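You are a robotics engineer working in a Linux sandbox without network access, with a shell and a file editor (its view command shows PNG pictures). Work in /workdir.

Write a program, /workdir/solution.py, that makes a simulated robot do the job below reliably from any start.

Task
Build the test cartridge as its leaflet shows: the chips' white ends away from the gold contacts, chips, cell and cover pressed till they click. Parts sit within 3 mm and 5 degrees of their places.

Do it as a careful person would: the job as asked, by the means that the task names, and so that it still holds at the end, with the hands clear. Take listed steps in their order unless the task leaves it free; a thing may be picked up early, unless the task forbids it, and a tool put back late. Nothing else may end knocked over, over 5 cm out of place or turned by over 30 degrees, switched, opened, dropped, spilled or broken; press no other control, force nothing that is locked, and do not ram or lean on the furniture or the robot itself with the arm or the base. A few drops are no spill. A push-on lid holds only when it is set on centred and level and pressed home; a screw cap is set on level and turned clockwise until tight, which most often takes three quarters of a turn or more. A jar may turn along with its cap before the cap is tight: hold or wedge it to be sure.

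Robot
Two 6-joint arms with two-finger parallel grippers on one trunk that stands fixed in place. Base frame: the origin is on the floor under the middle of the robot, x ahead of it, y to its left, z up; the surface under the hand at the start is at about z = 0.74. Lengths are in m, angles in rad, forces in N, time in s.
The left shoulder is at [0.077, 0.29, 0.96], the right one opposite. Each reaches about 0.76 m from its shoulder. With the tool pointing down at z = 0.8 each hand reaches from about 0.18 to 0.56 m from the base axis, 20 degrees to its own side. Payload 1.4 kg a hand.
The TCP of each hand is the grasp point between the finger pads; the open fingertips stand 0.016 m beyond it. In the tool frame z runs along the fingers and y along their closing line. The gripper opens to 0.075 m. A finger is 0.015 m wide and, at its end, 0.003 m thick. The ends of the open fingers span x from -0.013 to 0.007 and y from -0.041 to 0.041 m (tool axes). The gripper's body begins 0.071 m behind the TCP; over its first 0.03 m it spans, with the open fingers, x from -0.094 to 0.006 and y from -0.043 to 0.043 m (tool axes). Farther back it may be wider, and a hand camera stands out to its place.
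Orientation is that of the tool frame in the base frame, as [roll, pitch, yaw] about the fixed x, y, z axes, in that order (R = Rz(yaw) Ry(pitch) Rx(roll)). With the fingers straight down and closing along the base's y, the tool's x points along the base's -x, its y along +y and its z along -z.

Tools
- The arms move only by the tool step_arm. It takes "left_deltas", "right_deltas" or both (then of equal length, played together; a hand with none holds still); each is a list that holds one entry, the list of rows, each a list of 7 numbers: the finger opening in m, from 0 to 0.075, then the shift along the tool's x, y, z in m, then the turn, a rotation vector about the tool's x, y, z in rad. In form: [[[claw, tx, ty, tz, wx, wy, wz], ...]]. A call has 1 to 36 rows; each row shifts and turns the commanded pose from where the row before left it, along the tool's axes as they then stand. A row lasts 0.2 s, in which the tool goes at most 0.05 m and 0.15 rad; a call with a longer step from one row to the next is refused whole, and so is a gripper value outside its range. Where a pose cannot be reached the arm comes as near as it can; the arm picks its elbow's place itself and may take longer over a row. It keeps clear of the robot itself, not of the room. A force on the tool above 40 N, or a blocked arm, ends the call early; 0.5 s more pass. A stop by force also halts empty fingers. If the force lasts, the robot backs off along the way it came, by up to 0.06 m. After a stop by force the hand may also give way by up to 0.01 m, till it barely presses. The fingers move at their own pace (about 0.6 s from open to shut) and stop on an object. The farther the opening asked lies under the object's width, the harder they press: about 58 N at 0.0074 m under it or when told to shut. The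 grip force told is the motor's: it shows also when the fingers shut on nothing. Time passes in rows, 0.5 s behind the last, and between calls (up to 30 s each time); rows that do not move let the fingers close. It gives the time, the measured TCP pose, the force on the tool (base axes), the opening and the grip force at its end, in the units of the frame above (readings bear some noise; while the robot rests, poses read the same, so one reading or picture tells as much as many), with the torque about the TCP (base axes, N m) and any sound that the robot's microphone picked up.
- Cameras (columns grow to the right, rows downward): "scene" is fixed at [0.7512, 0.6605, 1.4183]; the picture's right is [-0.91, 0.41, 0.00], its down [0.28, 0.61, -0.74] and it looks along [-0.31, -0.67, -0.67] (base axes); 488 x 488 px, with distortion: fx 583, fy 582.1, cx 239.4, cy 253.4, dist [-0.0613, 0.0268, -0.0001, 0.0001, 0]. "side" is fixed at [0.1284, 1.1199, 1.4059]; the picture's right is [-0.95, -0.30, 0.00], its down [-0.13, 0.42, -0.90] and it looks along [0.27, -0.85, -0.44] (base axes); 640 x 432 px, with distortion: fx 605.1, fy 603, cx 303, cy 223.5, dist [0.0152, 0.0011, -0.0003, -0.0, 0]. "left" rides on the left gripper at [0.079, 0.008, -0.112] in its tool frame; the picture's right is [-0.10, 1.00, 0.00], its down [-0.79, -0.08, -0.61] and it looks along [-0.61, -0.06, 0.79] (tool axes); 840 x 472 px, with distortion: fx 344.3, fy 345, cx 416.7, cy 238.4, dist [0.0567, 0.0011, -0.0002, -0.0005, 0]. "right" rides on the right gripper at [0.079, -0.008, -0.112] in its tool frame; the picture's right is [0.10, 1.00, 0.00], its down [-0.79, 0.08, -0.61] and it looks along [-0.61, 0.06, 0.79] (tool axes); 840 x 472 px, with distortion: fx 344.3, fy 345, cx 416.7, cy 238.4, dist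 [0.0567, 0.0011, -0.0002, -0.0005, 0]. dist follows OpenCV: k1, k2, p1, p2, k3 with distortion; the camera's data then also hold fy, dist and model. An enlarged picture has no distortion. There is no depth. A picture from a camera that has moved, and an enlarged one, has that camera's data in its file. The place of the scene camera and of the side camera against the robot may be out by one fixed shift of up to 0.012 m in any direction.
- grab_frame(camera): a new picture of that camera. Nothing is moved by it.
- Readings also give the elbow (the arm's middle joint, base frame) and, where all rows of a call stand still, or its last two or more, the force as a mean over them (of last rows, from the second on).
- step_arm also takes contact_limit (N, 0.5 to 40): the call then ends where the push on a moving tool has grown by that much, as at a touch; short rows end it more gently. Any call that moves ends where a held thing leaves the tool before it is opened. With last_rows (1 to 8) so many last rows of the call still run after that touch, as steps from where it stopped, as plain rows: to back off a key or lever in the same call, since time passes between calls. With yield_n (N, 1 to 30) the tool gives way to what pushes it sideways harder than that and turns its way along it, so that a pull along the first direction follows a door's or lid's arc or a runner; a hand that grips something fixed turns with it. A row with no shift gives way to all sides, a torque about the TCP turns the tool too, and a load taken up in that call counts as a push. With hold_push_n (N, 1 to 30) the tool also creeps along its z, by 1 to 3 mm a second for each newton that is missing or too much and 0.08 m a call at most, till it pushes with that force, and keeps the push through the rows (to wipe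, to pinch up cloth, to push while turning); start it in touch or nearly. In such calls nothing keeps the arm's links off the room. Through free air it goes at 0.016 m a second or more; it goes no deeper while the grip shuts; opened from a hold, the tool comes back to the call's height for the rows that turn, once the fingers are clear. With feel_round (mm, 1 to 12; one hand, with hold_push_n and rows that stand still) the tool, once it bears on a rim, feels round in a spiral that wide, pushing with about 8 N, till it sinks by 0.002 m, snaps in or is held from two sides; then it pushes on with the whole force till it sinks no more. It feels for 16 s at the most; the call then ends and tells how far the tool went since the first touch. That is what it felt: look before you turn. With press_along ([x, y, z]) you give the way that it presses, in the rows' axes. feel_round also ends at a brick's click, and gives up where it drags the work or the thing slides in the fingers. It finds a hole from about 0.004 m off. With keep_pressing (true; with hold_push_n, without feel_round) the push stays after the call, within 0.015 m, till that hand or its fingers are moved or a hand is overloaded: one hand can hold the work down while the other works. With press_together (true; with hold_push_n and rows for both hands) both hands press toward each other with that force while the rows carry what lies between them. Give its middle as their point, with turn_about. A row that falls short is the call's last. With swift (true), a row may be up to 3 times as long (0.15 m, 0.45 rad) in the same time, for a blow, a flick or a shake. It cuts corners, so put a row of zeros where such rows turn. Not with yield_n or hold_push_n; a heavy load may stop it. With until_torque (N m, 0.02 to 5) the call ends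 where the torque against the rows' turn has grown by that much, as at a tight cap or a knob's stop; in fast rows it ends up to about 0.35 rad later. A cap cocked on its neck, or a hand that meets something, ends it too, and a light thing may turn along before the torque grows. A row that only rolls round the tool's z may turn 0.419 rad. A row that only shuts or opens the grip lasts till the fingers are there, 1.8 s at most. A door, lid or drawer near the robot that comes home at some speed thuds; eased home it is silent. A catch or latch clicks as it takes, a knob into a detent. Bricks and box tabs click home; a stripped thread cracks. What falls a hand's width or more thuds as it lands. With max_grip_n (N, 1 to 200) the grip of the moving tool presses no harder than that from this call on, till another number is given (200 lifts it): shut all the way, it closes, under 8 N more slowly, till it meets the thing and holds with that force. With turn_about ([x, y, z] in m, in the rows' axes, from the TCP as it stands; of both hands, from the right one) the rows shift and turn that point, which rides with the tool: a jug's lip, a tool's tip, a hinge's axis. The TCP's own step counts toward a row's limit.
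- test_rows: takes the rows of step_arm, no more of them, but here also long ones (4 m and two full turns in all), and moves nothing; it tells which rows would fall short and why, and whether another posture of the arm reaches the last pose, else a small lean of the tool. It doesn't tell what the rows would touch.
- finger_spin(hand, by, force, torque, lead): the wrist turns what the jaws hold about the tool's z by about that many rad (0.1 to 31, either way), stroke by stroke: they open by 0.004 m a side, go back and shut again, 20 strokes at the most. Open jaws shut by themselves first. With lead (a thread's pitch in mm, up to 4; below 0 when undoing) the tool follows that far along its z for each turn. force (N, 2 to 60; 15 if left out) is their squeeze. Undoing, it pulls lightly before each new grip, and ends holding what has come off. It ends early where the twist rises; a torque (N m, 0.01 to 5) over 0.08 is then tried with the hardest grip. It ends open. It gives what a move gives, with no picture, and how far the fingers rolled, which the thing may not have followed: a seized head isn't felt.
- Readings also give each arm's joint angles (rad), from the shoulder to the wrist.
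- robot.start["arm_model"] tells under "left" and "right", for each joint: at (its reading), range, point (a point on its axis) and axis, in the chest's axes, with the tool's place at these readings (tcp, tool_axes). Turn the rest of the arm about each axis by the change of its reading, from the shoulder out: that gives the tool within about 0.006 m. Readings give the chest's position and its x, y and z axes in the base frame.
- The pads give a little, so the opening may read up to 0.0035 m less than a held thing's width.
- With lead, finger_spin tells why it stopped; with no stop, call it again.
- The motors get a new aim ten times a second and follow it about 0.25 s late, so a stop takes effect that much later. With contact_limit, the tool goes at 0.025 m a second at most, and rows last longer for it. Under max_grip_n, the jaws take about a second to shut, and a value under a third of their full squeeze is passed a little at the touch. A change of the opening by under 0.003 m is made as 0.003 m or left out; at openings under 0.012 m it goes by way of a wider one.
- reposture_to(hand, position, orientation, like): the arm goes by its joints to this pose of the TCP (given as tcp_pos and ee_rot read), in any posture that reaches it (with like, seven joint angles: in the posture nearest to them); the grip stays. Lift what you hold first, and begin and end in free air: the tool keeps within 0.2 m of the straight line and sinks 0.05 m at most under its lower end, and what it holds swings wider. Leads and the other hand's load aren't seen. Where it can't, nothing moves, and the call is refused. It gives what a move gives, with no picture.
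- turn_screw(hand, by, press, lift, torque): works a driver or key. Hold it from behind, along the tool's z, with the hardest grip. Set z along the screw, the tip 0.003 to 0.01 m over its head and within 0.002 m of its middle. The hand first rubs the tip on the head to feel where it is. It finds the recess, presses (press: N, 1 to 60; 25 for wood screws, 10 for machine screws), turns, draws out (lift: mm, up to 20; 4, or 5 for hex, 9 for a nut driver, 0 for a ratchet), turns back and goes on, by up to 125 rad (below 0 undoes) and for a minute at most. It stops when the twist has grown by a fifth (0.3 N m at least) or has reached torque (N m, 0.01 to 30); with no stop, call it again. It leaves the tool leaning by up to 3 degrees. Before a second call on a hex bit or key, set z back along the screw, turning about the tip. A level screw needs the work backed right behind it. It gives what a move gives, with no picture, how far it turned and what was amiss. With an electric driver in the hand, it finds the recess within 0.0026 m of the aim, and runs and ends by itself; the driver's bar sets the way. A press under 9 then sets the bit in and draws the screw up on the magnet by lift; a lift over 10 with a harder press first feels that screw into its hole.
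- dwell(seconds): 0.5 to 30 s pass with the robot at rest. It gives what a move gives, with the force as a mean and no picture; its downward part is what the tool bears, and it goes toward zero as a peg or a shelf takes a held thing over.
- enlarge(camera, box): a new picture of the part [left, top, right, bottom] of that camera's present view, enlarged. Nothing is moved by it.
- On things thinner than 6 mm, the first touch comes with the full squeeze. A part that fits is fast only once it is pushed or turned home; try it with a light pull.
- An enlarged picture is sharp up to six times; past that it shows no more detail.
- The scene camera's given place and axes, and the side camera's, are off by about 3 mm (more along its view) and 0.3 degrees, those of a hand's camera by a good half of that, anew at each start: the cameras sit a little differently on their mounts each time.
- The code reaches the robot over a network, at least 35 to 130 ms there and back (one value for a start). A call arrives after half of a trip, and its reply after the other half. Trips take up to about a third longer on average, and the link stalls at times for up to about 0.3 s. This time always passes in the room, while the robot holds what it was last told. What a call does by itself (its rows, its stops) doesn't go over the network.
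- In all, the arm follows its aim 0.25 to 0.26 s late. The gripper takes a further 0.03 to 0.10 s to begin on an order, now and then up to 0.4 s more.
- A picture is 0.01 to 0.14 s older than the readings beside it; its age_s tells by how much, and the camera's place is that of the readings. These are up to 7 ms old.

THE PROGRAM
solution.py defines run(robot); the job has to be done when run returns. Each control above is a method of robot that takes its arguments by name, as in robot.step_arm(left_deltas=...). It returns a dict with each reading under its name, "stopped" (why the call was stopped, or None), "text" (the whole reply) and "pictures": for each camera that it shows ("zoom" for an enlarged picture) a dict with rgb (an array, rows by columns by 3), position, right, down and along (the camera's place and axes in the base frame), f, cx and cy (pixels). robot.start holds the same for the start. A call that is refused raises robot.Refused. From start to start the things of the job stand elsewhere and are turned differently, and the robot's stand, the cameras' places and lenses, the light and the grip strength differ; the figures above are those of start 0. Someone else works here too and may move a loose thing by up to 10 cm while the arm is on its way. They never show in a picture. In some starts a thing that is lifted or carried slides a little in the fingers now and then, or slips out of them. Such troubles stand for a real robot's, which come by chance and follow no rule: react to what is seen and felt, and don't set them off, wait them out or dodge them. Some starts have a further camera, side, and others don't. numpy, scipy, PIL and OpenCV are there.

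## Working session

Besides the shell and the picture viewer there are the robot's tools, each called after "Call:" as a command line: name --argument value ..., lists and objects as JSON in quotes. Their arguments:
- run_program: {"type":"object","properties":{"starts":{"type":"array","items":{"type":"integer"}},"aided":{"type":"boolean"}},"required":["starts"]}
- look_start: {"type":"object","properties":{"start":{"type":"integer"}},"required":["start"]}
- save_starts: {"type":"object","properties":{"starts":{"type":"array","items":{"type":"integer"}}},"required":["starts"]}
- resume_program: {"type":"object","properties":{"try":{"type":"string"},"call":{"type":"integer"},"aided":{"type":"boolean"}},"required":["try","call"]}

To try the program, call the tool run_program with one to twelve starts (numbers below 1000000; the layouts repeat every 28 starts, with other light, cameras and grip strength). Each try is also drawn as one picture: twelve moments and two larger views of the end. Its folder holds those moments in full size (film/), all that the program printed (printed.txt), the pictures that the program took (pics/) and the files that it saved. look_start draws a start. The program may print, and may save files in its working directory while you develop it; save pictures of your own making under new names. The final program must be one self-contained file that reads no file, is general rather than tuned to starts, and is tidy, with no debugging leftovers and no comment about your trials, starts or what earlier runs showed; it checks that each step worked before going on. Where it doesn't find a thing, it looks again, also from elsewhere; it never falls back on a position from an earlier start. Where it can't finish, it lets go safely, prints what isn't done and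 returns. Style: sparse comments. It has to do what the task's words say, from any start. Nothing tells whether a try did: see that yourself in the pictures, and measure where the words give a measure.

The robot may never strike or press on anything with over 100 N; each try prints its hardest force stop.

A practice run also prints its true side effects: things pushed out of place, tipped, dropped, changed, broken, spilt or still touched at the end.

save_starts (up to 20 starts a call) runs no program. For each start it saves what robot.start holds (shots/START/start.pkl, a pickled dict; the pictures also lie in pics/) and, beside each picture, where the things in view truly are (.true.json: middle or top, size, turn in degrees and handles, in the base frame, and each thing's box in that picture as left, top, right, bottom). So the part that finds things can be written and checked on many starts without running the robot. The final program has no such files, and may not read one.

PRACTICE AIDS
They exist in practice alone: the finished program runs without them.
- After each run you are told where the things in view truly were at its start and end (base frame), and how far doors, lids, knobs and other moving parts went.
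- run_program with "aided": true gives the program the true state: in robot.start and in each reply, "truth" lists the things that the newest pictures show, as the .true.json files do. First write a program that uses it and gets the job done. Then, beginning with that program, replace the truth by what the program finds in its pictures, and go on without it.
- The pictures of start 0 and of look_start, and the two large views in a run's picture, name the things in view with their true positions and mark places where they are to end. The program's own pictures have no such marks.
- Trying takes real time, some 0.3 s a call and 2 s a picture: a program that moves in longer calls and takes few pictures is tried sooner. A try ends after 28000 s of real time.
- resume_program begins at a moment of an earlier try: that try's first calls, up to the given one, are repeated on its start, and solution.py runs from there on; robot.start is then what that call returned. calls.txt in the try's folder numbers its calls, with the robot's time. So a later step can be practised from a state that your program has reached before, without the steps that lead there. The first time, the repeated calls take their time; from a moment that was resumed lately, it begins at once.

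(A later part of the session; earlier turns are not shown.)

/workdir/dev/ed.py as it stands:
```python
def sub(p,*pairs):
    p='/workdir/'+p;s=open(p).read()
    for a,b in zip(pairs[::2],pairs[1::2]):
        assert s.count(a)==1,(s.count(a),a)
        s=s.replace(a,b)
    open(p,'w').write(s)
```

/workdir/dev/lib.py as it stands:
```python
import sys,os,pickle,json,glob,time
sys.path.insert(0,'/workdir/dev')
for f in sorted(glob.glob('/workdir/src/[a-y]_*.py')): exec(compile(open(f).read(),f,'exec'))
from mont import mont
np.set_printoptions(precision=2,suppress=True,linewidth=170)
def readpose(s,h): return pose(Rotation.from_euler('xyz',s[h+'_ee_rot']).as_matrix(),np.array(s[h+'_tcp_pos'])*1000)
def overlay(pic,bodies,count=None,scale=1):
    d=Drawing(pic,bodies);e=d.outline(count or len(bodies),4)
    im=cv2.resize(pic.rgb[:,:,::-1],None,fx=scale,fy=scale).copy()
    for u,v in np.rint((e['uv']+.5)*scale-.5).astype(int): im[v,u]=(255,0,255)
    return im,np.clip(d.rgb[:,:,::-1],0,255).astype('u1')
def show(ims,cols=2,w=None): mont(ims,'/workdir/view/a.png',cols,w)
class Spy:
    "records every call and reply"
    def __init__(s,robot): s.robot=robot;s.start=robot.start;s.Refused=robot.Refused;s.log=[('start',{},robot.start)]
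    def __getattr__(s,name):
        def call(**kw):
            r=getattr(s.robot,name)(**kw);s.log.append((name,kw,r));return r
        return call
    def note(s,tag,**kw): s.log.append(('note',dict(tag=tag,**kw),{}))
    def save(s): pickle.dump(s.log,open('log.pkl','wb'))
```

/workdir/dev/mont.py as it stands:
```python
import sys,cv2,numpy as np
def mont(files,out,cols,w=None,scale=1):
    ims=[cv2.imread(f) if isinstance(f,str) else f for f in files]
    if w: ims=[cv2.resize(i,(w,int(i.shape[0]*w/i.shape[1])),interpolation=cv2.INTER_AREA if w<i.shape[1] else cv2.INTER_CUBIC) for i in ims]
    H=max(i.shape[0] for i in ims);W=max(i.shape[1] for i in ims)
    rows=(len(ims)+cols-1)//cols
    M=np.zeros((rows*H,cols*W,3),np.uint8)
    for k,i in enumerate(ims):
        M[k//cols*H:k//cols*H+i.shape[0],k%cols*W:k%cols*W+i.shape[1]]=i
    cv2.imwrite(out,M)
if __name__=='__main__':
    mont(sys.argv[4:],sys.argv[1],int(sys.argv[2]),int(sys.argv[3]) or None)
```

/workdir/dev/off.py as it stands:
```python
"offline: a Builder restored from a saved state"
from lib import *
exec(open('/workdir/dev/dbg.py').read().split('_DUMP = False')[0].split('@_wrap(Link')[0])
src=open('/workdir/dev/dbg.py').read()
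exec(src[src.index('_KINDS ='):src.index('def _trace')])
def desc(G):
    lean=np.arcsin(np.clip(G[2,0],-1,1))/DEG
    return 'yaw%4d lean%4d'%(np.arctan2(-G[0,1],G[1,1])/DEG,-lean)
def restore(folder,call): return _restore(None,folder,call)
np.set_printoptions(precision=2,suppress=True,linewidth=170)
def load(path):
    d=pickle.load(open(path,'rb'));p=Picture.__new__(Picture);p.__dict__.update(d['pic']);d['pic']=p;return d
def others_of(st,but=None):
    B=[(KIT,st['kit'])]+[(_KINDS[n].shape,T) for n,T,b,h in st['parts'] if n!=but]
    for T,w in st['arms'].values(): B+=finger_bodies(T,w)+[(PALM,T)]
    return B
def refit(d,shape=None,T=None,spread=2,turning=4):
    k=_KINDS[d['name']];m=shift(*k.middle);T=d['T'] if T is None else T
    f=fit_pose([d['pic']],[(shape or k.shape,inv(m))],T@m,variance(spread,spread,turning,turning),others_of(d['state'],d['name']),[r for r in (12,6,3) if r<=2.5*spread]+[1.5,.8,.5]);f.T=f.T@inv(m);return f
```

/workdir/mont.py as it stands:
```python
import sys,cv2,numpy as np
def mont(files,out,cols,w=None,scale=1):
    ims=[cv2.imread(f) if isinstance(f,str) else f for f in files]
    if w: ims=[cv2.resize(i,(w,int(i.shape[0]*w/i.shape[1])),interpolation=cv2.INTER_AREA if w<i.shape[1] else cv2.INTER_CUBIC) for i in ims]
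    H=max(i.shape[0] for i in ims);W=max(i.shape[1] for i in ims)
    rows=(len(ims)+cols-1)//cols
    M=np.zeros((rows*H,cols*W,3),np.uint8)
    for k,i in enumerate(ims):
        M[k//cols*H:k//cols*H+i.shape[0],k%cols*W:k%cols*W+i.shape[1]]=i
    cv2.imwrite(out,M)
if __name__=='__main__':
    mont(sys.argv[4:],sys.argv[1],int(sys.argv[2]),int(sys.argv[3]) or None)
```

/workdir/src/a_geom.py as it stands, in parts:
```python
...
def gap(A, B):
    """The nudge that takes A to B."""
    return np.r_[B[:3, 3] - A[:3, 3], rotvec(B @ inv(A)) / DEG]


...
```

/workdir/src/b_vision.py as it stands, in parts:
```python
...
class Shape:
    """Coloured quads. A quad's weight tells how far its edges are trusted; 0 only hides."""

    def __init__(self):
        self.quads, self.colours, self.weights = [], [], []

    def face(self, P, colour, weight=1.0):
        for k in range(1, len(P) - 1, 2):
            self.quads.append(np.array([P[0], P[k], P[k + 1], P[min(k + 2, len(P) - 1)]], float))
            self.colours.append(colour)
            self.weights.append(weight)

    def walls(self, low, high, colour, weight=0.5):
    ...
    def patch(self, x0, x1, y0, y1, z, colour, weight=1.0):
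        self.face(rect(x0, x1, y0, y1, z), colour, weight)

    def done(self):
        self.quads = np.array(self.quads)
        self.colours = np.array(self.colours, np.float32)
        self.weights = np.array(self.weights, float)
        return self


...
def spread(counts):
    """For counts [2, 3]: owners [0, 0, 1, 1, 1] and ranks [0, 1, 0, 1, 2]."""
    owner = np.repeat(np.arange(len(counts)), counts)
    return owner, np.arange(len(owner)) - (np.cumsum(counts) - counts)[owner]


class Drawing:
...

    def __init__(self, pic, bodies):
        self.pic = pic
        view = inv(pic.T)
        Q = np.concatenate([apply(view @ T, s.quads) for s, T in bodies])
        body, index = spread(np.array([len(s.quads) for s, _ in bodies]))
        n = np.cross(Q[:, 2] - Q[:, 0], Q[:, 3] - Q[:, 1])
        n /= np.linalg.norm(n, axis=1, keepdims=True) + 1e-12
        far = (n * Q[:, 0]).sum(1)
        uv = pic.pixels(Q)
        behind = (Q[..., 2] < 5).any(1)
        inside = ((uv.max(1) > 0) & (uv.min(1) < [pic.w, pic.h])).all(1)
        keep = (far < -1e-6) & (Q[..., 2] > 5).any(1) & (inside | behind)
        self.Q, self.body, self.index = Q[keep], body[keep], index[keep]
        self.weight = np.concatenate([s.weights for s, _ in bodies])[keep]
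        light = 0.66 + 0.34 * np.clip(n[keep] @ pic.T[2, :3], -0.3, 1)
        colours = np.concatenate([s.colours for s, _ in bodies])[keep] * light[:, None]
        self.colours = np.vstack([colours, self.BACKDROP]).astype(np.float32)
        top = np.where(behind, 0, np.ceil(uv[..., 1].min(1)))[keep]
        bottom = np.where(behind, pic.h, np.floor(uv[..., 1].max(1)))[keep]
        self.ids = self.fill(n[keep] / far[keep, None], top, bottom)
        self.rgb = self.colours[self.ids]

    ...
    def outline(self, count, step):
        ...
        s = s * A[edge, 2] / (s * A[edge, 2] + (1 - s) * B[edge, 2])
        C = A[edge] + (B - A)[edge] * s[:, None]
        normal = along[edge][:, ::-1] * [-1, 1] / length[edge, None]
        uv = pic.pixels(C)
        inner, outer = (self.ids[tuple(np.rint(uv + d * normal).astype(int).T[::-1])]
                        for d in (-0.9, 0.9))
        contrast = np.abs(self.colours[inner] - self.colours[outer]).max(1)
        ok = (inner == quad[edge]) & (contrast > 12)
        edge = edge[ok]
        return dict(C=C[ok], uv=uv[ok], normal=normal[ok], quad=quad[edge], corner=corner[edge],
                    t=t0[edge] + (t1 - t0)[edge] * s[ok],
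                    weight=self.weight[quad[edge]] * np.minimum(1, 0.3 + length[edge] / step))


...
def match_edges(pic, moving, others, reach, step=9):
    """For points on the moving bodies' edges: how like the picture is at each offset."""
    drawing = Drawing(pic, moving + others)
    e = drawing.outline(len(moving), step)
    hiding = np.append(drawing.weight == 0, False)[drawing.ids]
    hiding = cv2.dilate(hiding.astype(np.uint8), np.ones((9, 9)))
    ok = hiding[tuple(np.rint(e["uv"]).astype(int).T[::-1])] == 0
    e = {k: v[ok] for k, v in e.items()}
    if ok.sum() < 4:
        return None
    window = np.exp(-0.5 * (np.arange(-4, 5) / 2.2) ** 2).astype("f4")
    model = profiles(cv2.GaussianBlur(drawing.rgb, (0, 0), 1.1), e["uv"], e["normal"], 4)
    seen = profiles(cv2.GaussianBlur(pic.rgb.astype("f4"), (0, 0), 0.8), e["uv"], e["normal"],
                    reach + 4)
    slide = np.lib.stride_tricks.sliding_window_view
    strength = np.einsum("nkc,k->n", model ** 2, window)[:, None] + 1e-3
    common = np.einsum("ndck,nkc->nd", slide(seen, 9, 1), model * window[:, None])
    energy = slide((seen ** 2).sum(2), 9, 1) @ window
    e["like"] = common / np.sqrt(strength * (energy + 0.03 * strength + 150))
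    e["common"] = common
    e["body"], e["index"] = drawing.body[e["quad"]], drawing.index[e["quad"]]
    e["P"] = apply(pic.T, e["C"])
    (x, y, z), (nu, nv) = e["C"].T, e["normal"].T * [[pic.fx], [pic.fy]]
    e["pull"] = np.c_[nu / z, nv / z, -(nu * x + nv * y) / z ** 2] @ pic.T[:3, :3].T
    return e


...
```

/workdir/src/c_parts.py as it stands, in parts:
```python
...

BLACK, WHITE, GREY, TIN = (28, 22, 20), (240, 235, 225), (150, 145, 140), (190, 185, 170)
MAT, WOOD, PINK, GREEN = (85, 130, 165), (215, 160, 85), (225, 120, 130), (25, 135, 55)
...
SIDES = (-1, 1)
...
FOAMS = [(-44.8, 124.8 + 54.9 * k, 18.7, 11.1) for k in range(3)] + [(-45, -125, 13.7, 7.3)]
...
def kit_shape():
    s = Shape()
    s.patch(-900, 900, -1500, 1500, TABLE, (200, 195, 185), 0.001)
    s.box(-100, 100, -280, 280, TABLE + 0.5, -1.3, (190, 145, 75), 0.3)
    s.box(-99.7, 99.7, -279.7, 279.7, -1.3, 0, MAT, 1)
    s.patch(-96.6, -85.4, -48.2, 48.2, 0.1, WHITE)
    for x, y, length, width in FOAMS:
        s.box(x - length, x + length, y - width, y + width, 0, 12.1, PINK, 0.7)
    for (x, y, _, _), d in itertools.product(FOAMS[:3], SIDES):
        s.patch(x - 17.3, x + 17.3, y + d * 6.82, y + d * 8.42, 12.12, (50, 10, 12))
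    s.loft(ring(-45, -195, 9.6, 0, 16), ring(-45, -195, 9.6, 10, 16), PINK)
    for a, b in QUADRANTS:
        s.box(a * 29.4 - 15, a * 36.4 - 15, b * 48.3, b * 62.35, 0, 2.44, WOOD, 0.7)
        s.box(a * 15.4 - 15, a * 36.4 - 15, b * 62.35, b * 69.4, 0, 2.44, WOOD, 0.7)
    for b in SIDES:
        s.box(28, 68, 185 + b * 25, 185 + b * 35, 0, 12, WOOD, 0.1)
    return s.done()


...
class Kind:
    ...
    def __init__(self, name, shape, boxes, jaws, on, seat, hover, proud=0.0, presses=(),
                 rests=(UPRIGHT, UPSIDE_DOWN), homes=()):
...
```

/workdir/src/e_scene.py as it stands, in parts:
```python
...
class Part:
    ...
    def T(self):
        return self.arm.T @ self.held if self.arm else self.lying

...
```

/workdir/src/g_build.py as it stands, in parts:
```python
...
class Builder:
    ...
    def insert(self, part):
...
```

View /workdir/view/a.png

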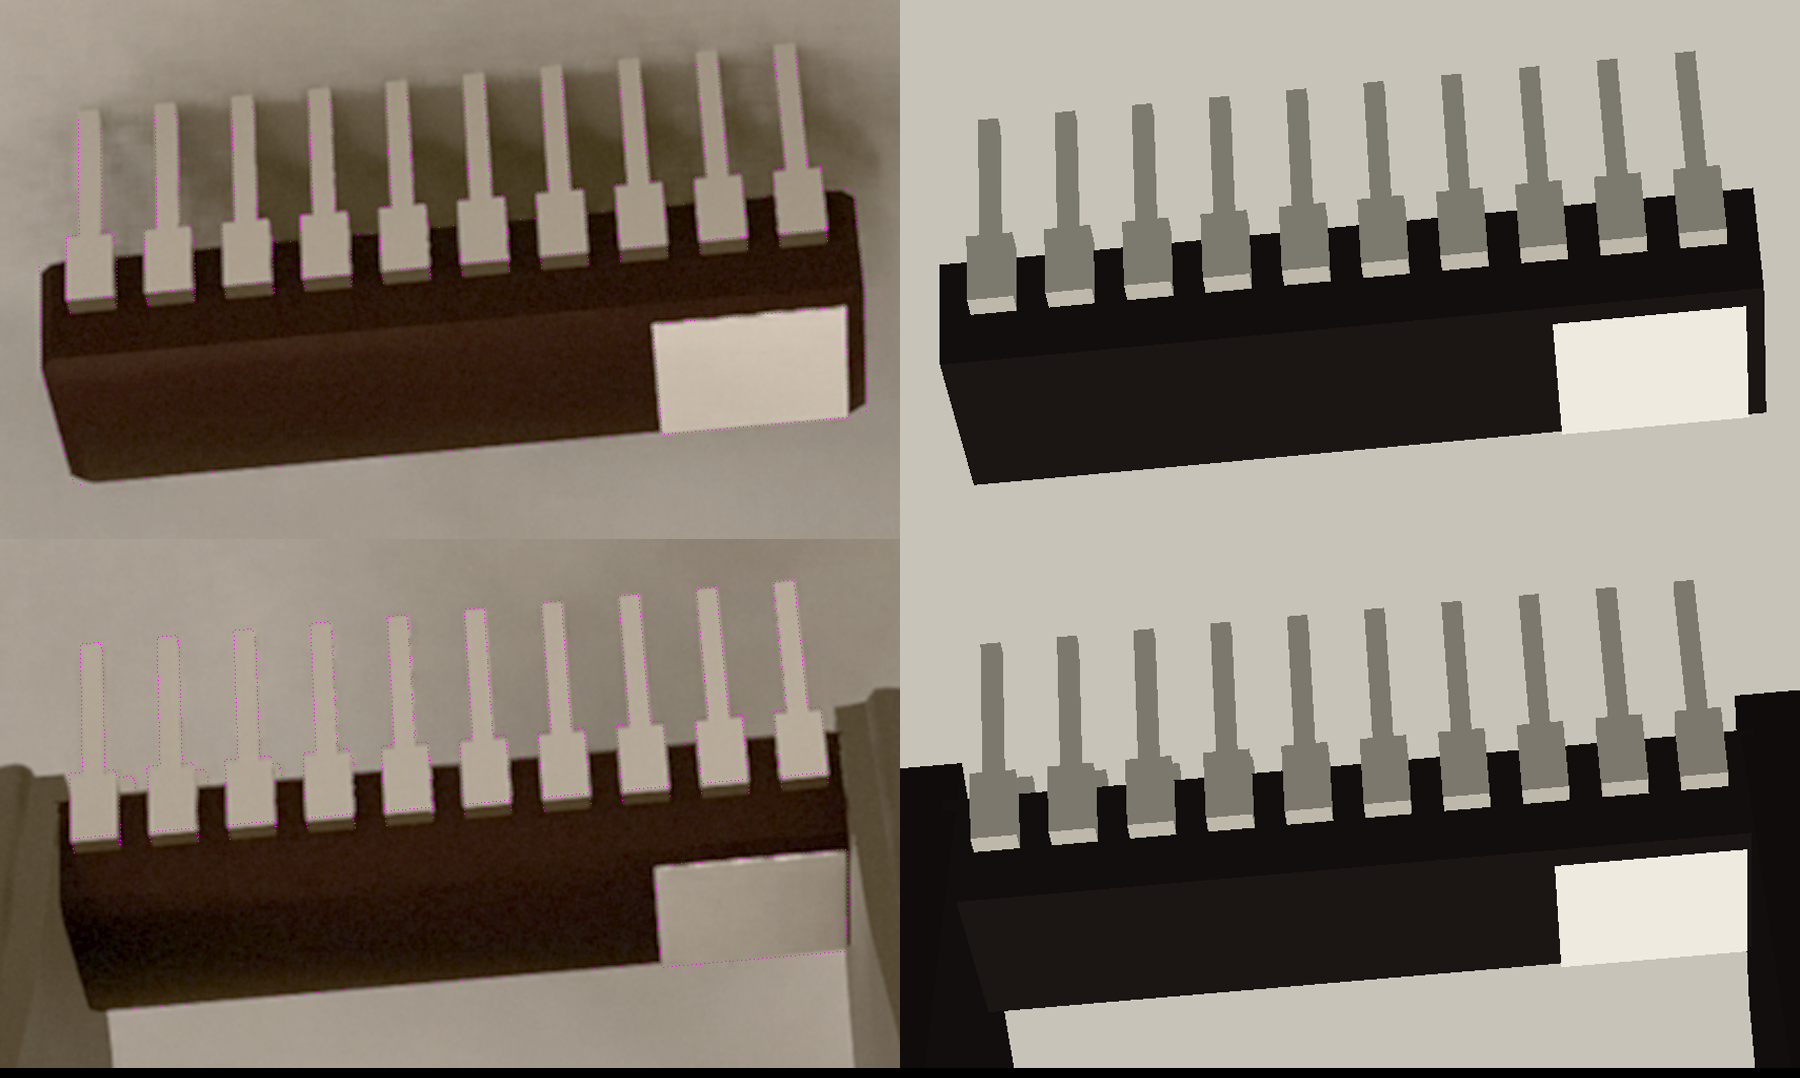

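```bash
cd /workdir && rm -f view/a.png && python - <<'EOF'
import cv2,numpy as np
from mont import mont
ims=[cv2.imread(f'runs/019_start0/side{n}.jpg')[::-1,::-1] for n in (117,131)]+[cv2.imread(f'runs/020_start0/{n}')[::-1,::-1] for n in __import__('os').listdir('runs/020_start0') if n.startswith(('o157','o145'))][:4]
mont([np.ascontiguousarray(i) for i in ims],'view/a.png',2,900)
EOF
```

```text
(no output)
```

View /workdir/view/a.png

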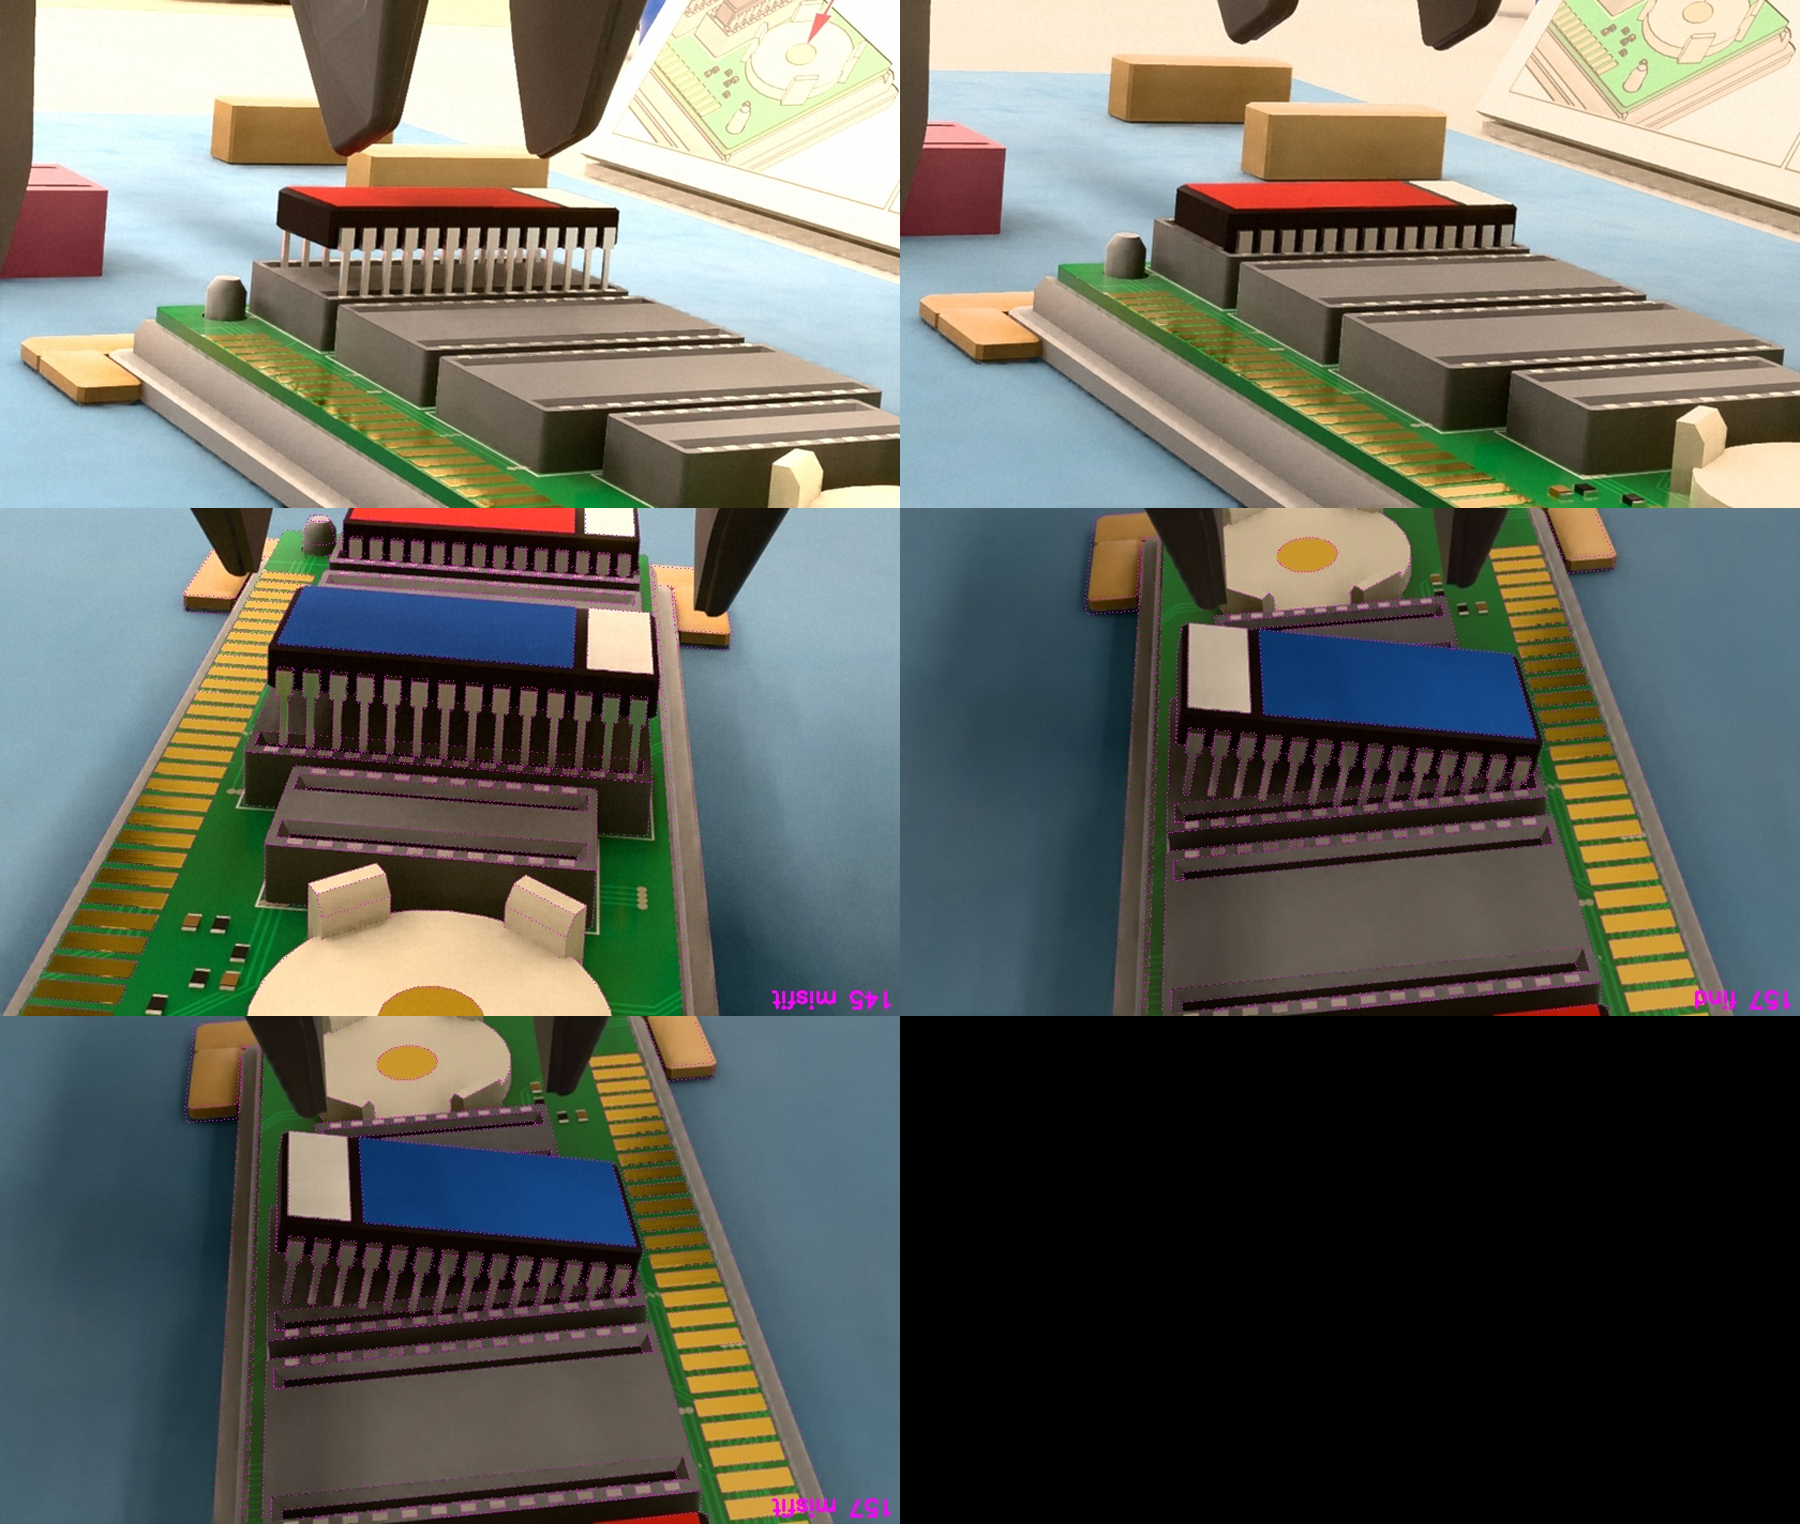

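```bash
cd /workdir && df -h . | tail -1 && du -sh runs && python - <<'EOF'
import sys; sys.path.insert(0,'dev')
from ed import sub
sub('src/b_vision.py',
'''    """Coloured quads. A quad's weight tells how far its edges are trusted; 0 only hides."""
''','''    """Coloured quads. A quad's weight tells how far its edges are trusted; 0 only hides."""

    METAL = (150, 145, 135)  # mirrors its surroundings, so it may look lighter or darker than them
''',
'''        self.weights = np.array(self.weights, float)
''','''        self.weights = np.array(self.weights, float)
        self.shiny = (self.colours == self.METAL).all(1)
''',
'''        light = 0.66 + 0.34 * np.clip(n[keep] @ pic.T[2, :3], -0.3, 1)
''','''        self.shiny = np.append(np.concatenate([s.shiny for s, _ in bodies])[keep], False)
        light = np.where(self.shiny[:-1], 0.8, 0.66 + 0.34 * np.clip(n[keep] @ pic.T[2, :3], -0.3, 1))
''',
'''        edge = edge[ok]
        return dict(C=C[ok], uv=uv[ok], normal=normal[ok], quad=quad[edge], corner=corner[edge],
                    t=t0[edge] + (t1 - t0)[edge] * s[ok],
                    weight=self.weight[quad[edge]] * np.minimum(1, 0.3 + length[edge] / step))
''','''        either_way = (self.shiny[inner] | self.shiny[outer]) & (self.colours[outer].max(1) > 40) \\
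            & (self.colours[inner].max(1) > 40)
        weight = self.weight[quad[edge]] * np.minimum(1, 0.3 + length[edge] / step) / (1 + either_way)
        return dict(C=C[ok], uv=uv[ok], normal=normal[ok], either_way=either_way[ok], weight=weight[ok])
''',
'''    e["like"] = common / np.sqrt(strength * (energy + 0.03 * strength + 150))
    e["common"] = common
    e["body"], e["index"] = drawing.body[e["quad"]], drawing.index[e["quad"]]
''','''    common[e["either_way"]] = np.abs(common[e["either_way"]])
    e["like"] = common / np.sqrt(strength * (energy + 0.03 * strength + 150))
''',
'''        body, index = spread(''','''        body, _ = spread(''',
'''        self.Q, self.body, self.index = Q[keep], body[keep], index[keep]''','''        self.Q, self.body = Q[keep], body[keep]''',
'''    def __init__(self, pic, bodies):
        self.pic = pic''','''    def __init__(self, pic, bodies):
        self.pic = pic''')
sub('src/c_parts.py','(150, 145, 140), (190, 185, 170)','(150, 145, 140), Shape.METAL',
'''    for (x, y, _, _), d in itertools.product(FOAMS[:3], SIDES):
        s.patch(x - 17.3, x + 17.3, y + d * 6.82, y + d * 8.42, 12.12, (50, 10, 12))
''','''        for row in np.array(SIDES) * (width - 3.48):
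            s.patch(x + 1.4 - length, x - 1.4 + length, y + row - 0.8, y + row + 0.8, 12.12, (50, 10, 12))
''')
EOF
cd dev && cat > refits.py <<'EOF'
from off import *
sc=[]
for f in sorted(glob.glob(sys.argv[1])):
    d=load(f);r=refit(d,spread=d['spread'],turning=d['turning']);sc.append(r.score)
    print(f.split('/')[-1][:4],d['name'][:5],'%.2f'%r.score,r.points,gap(d['T'],r.T).round(1))
print(np.mean(sc))
EOF
python refits.py '/workdir/runs/020_start0/d[234]*_find.pkl'
```

```text
/dev/vda        252G  3.3G   78G   4% /
1.2G	runs
d278 big c 0.72 421 [ 0.6 -0.1  0.2  1.5  2.7  0.3]
d280 big c 0.77 434 [ 0.3 -0.3 -0.1  1.2  3.3  0.1]
d282 big c 0.76 433 [ 0.3 -0.1  0.1  1.2  3.3  0.1]
d284 big c 0.67 429 [ 0.6 -0.1 -0.2  1.4  3.6  0.2]
d353 logic 0.89 208 [-0.  -0.3  0.3  0.1  0.1 -0. ]
d355 logic 0.84 189 [-0.  -0.   0.   0.3  0.   0. ]
d357 logic 0.80 201 [-0.1  0.4  0.5  0.1  0.   0. ]
d360 logic 0.66 144 [ 0.2  0.   1.2  1.  -1.6 -0.2]
d370 logic 0.88 239 [ 0.5 -0.  -0.7 -0.6 -0.2 -0.1]
d374 logic 0.93 212 [-0.6 -1.1  0.   0.2 -0.1 -0.1]
d376 logic 0.90 339 [-1.3 -0.8  0.1 -0.4  0.4  0. ]
d378 logic 0.92 339 [-0.4 -0.4  0.2  0.1 -0.1 -0. ]
d380 logic 0.86 349 [ 0.4  0.1  0.2 -0.5  0.1  0. ]
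d383 logic 0.68 132 [-0.1 -0.1  0.6 -0.7 -0.1 -0.1]
d384 logic 0.73 106 [-0.3 -0.5  0.3 -0.9  0.1 -0.6]
d387 logic 0.82 262 [-0.7  0.2  0.3  1.   3.8 -0.1]
d388 logic 0.79 150 [-0.3  0.   0.   0.8  3.1 -0.3]
d394 logic 0.93 293 [-1.7 -1.3  1.3 -0.4  0.2 -0.5]
d397 logic 0.93 243 [-1.6 -1.1  1.4  0.   0.3 -0.1]
d399 logic 0.91 368 [ 0.7  0.4 -1.2 -0.2 -0.4  0.1]
d401 logic 0.89 373 [ 0.2  0.1 -0.2  0.   0.1  0.1]
d403 logic 0.88 367 [ 0.7  0.3  0.2 -0.1 -0.4  0. ]
d406 logic 0.83 244 [-0.4 -0.9  0.4 -0.  -0.4 -0. ]
d407 logic 0.81 165 [ 0.1 -1.2 -0.  -0.4 -0.9 -0.6]
d410 logic 0.81 257 [-0.4  0.7  0.4  3.8  2.2  0. ]
d411 logic 0.78 158 [-0.2  0.4  0.1  3.4  1.8  0. ]
d422 logic 0.93 236 [-2.6 -2.5  1.8 -0.1 -0.2 -0.5]
d424 logic 0.93 385 [ 0.1  0.6 -2.4 -0.4  0.3 -0.3]
d426 logic 0.90 386 [ 0.9  1.  -0.1  0.1 -0.   0.3]
d428 logic 0.88 373 [-0.1 -0.8  0.1 -0.3 -0.3  0. ]
d431 logic 0.78 248 [-0.6 -0.5  0.5 -0.6 -0.4 -0.1]
d432 logic 0.80 172 [-0.6 -0.6  0.4 -0.5 -0.6 -0.1]
d444 logic 0.19 47 [-2.9 -0.7 -1.6  4.6  1.1 -4.7]
d472 logic 0.26 75 [-1.8 -2.5  2.3  3.3 17.7  3.8]
d482 logic 0.54 28 [-0.7 -1.   1.  -1.3  0.3 -4.5]
d484 logic 0.70 56 [-1.7  0.1 -0.1  0.2  3.5 -0.4]
d487 logic 0.55 47 [ 1.1 -0.   1.3  0.2  0.7  0.5]
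d488 logic 0.60 41 [-12.8   0.3   7.7  -2.6  14.8   0.1]
d490 logic 0.59 42 [ 1.6  0.2 -1.1  0.4 -3.9  2.4]
d493 logic 0.59 48 [-1.3  0.2  0.   0.1  0.6  1.6]
d496 logic 0.63 54 [-0.4 -0.   0.4 -0.4 -0.8 -0.1]
0.7620635337415186
```

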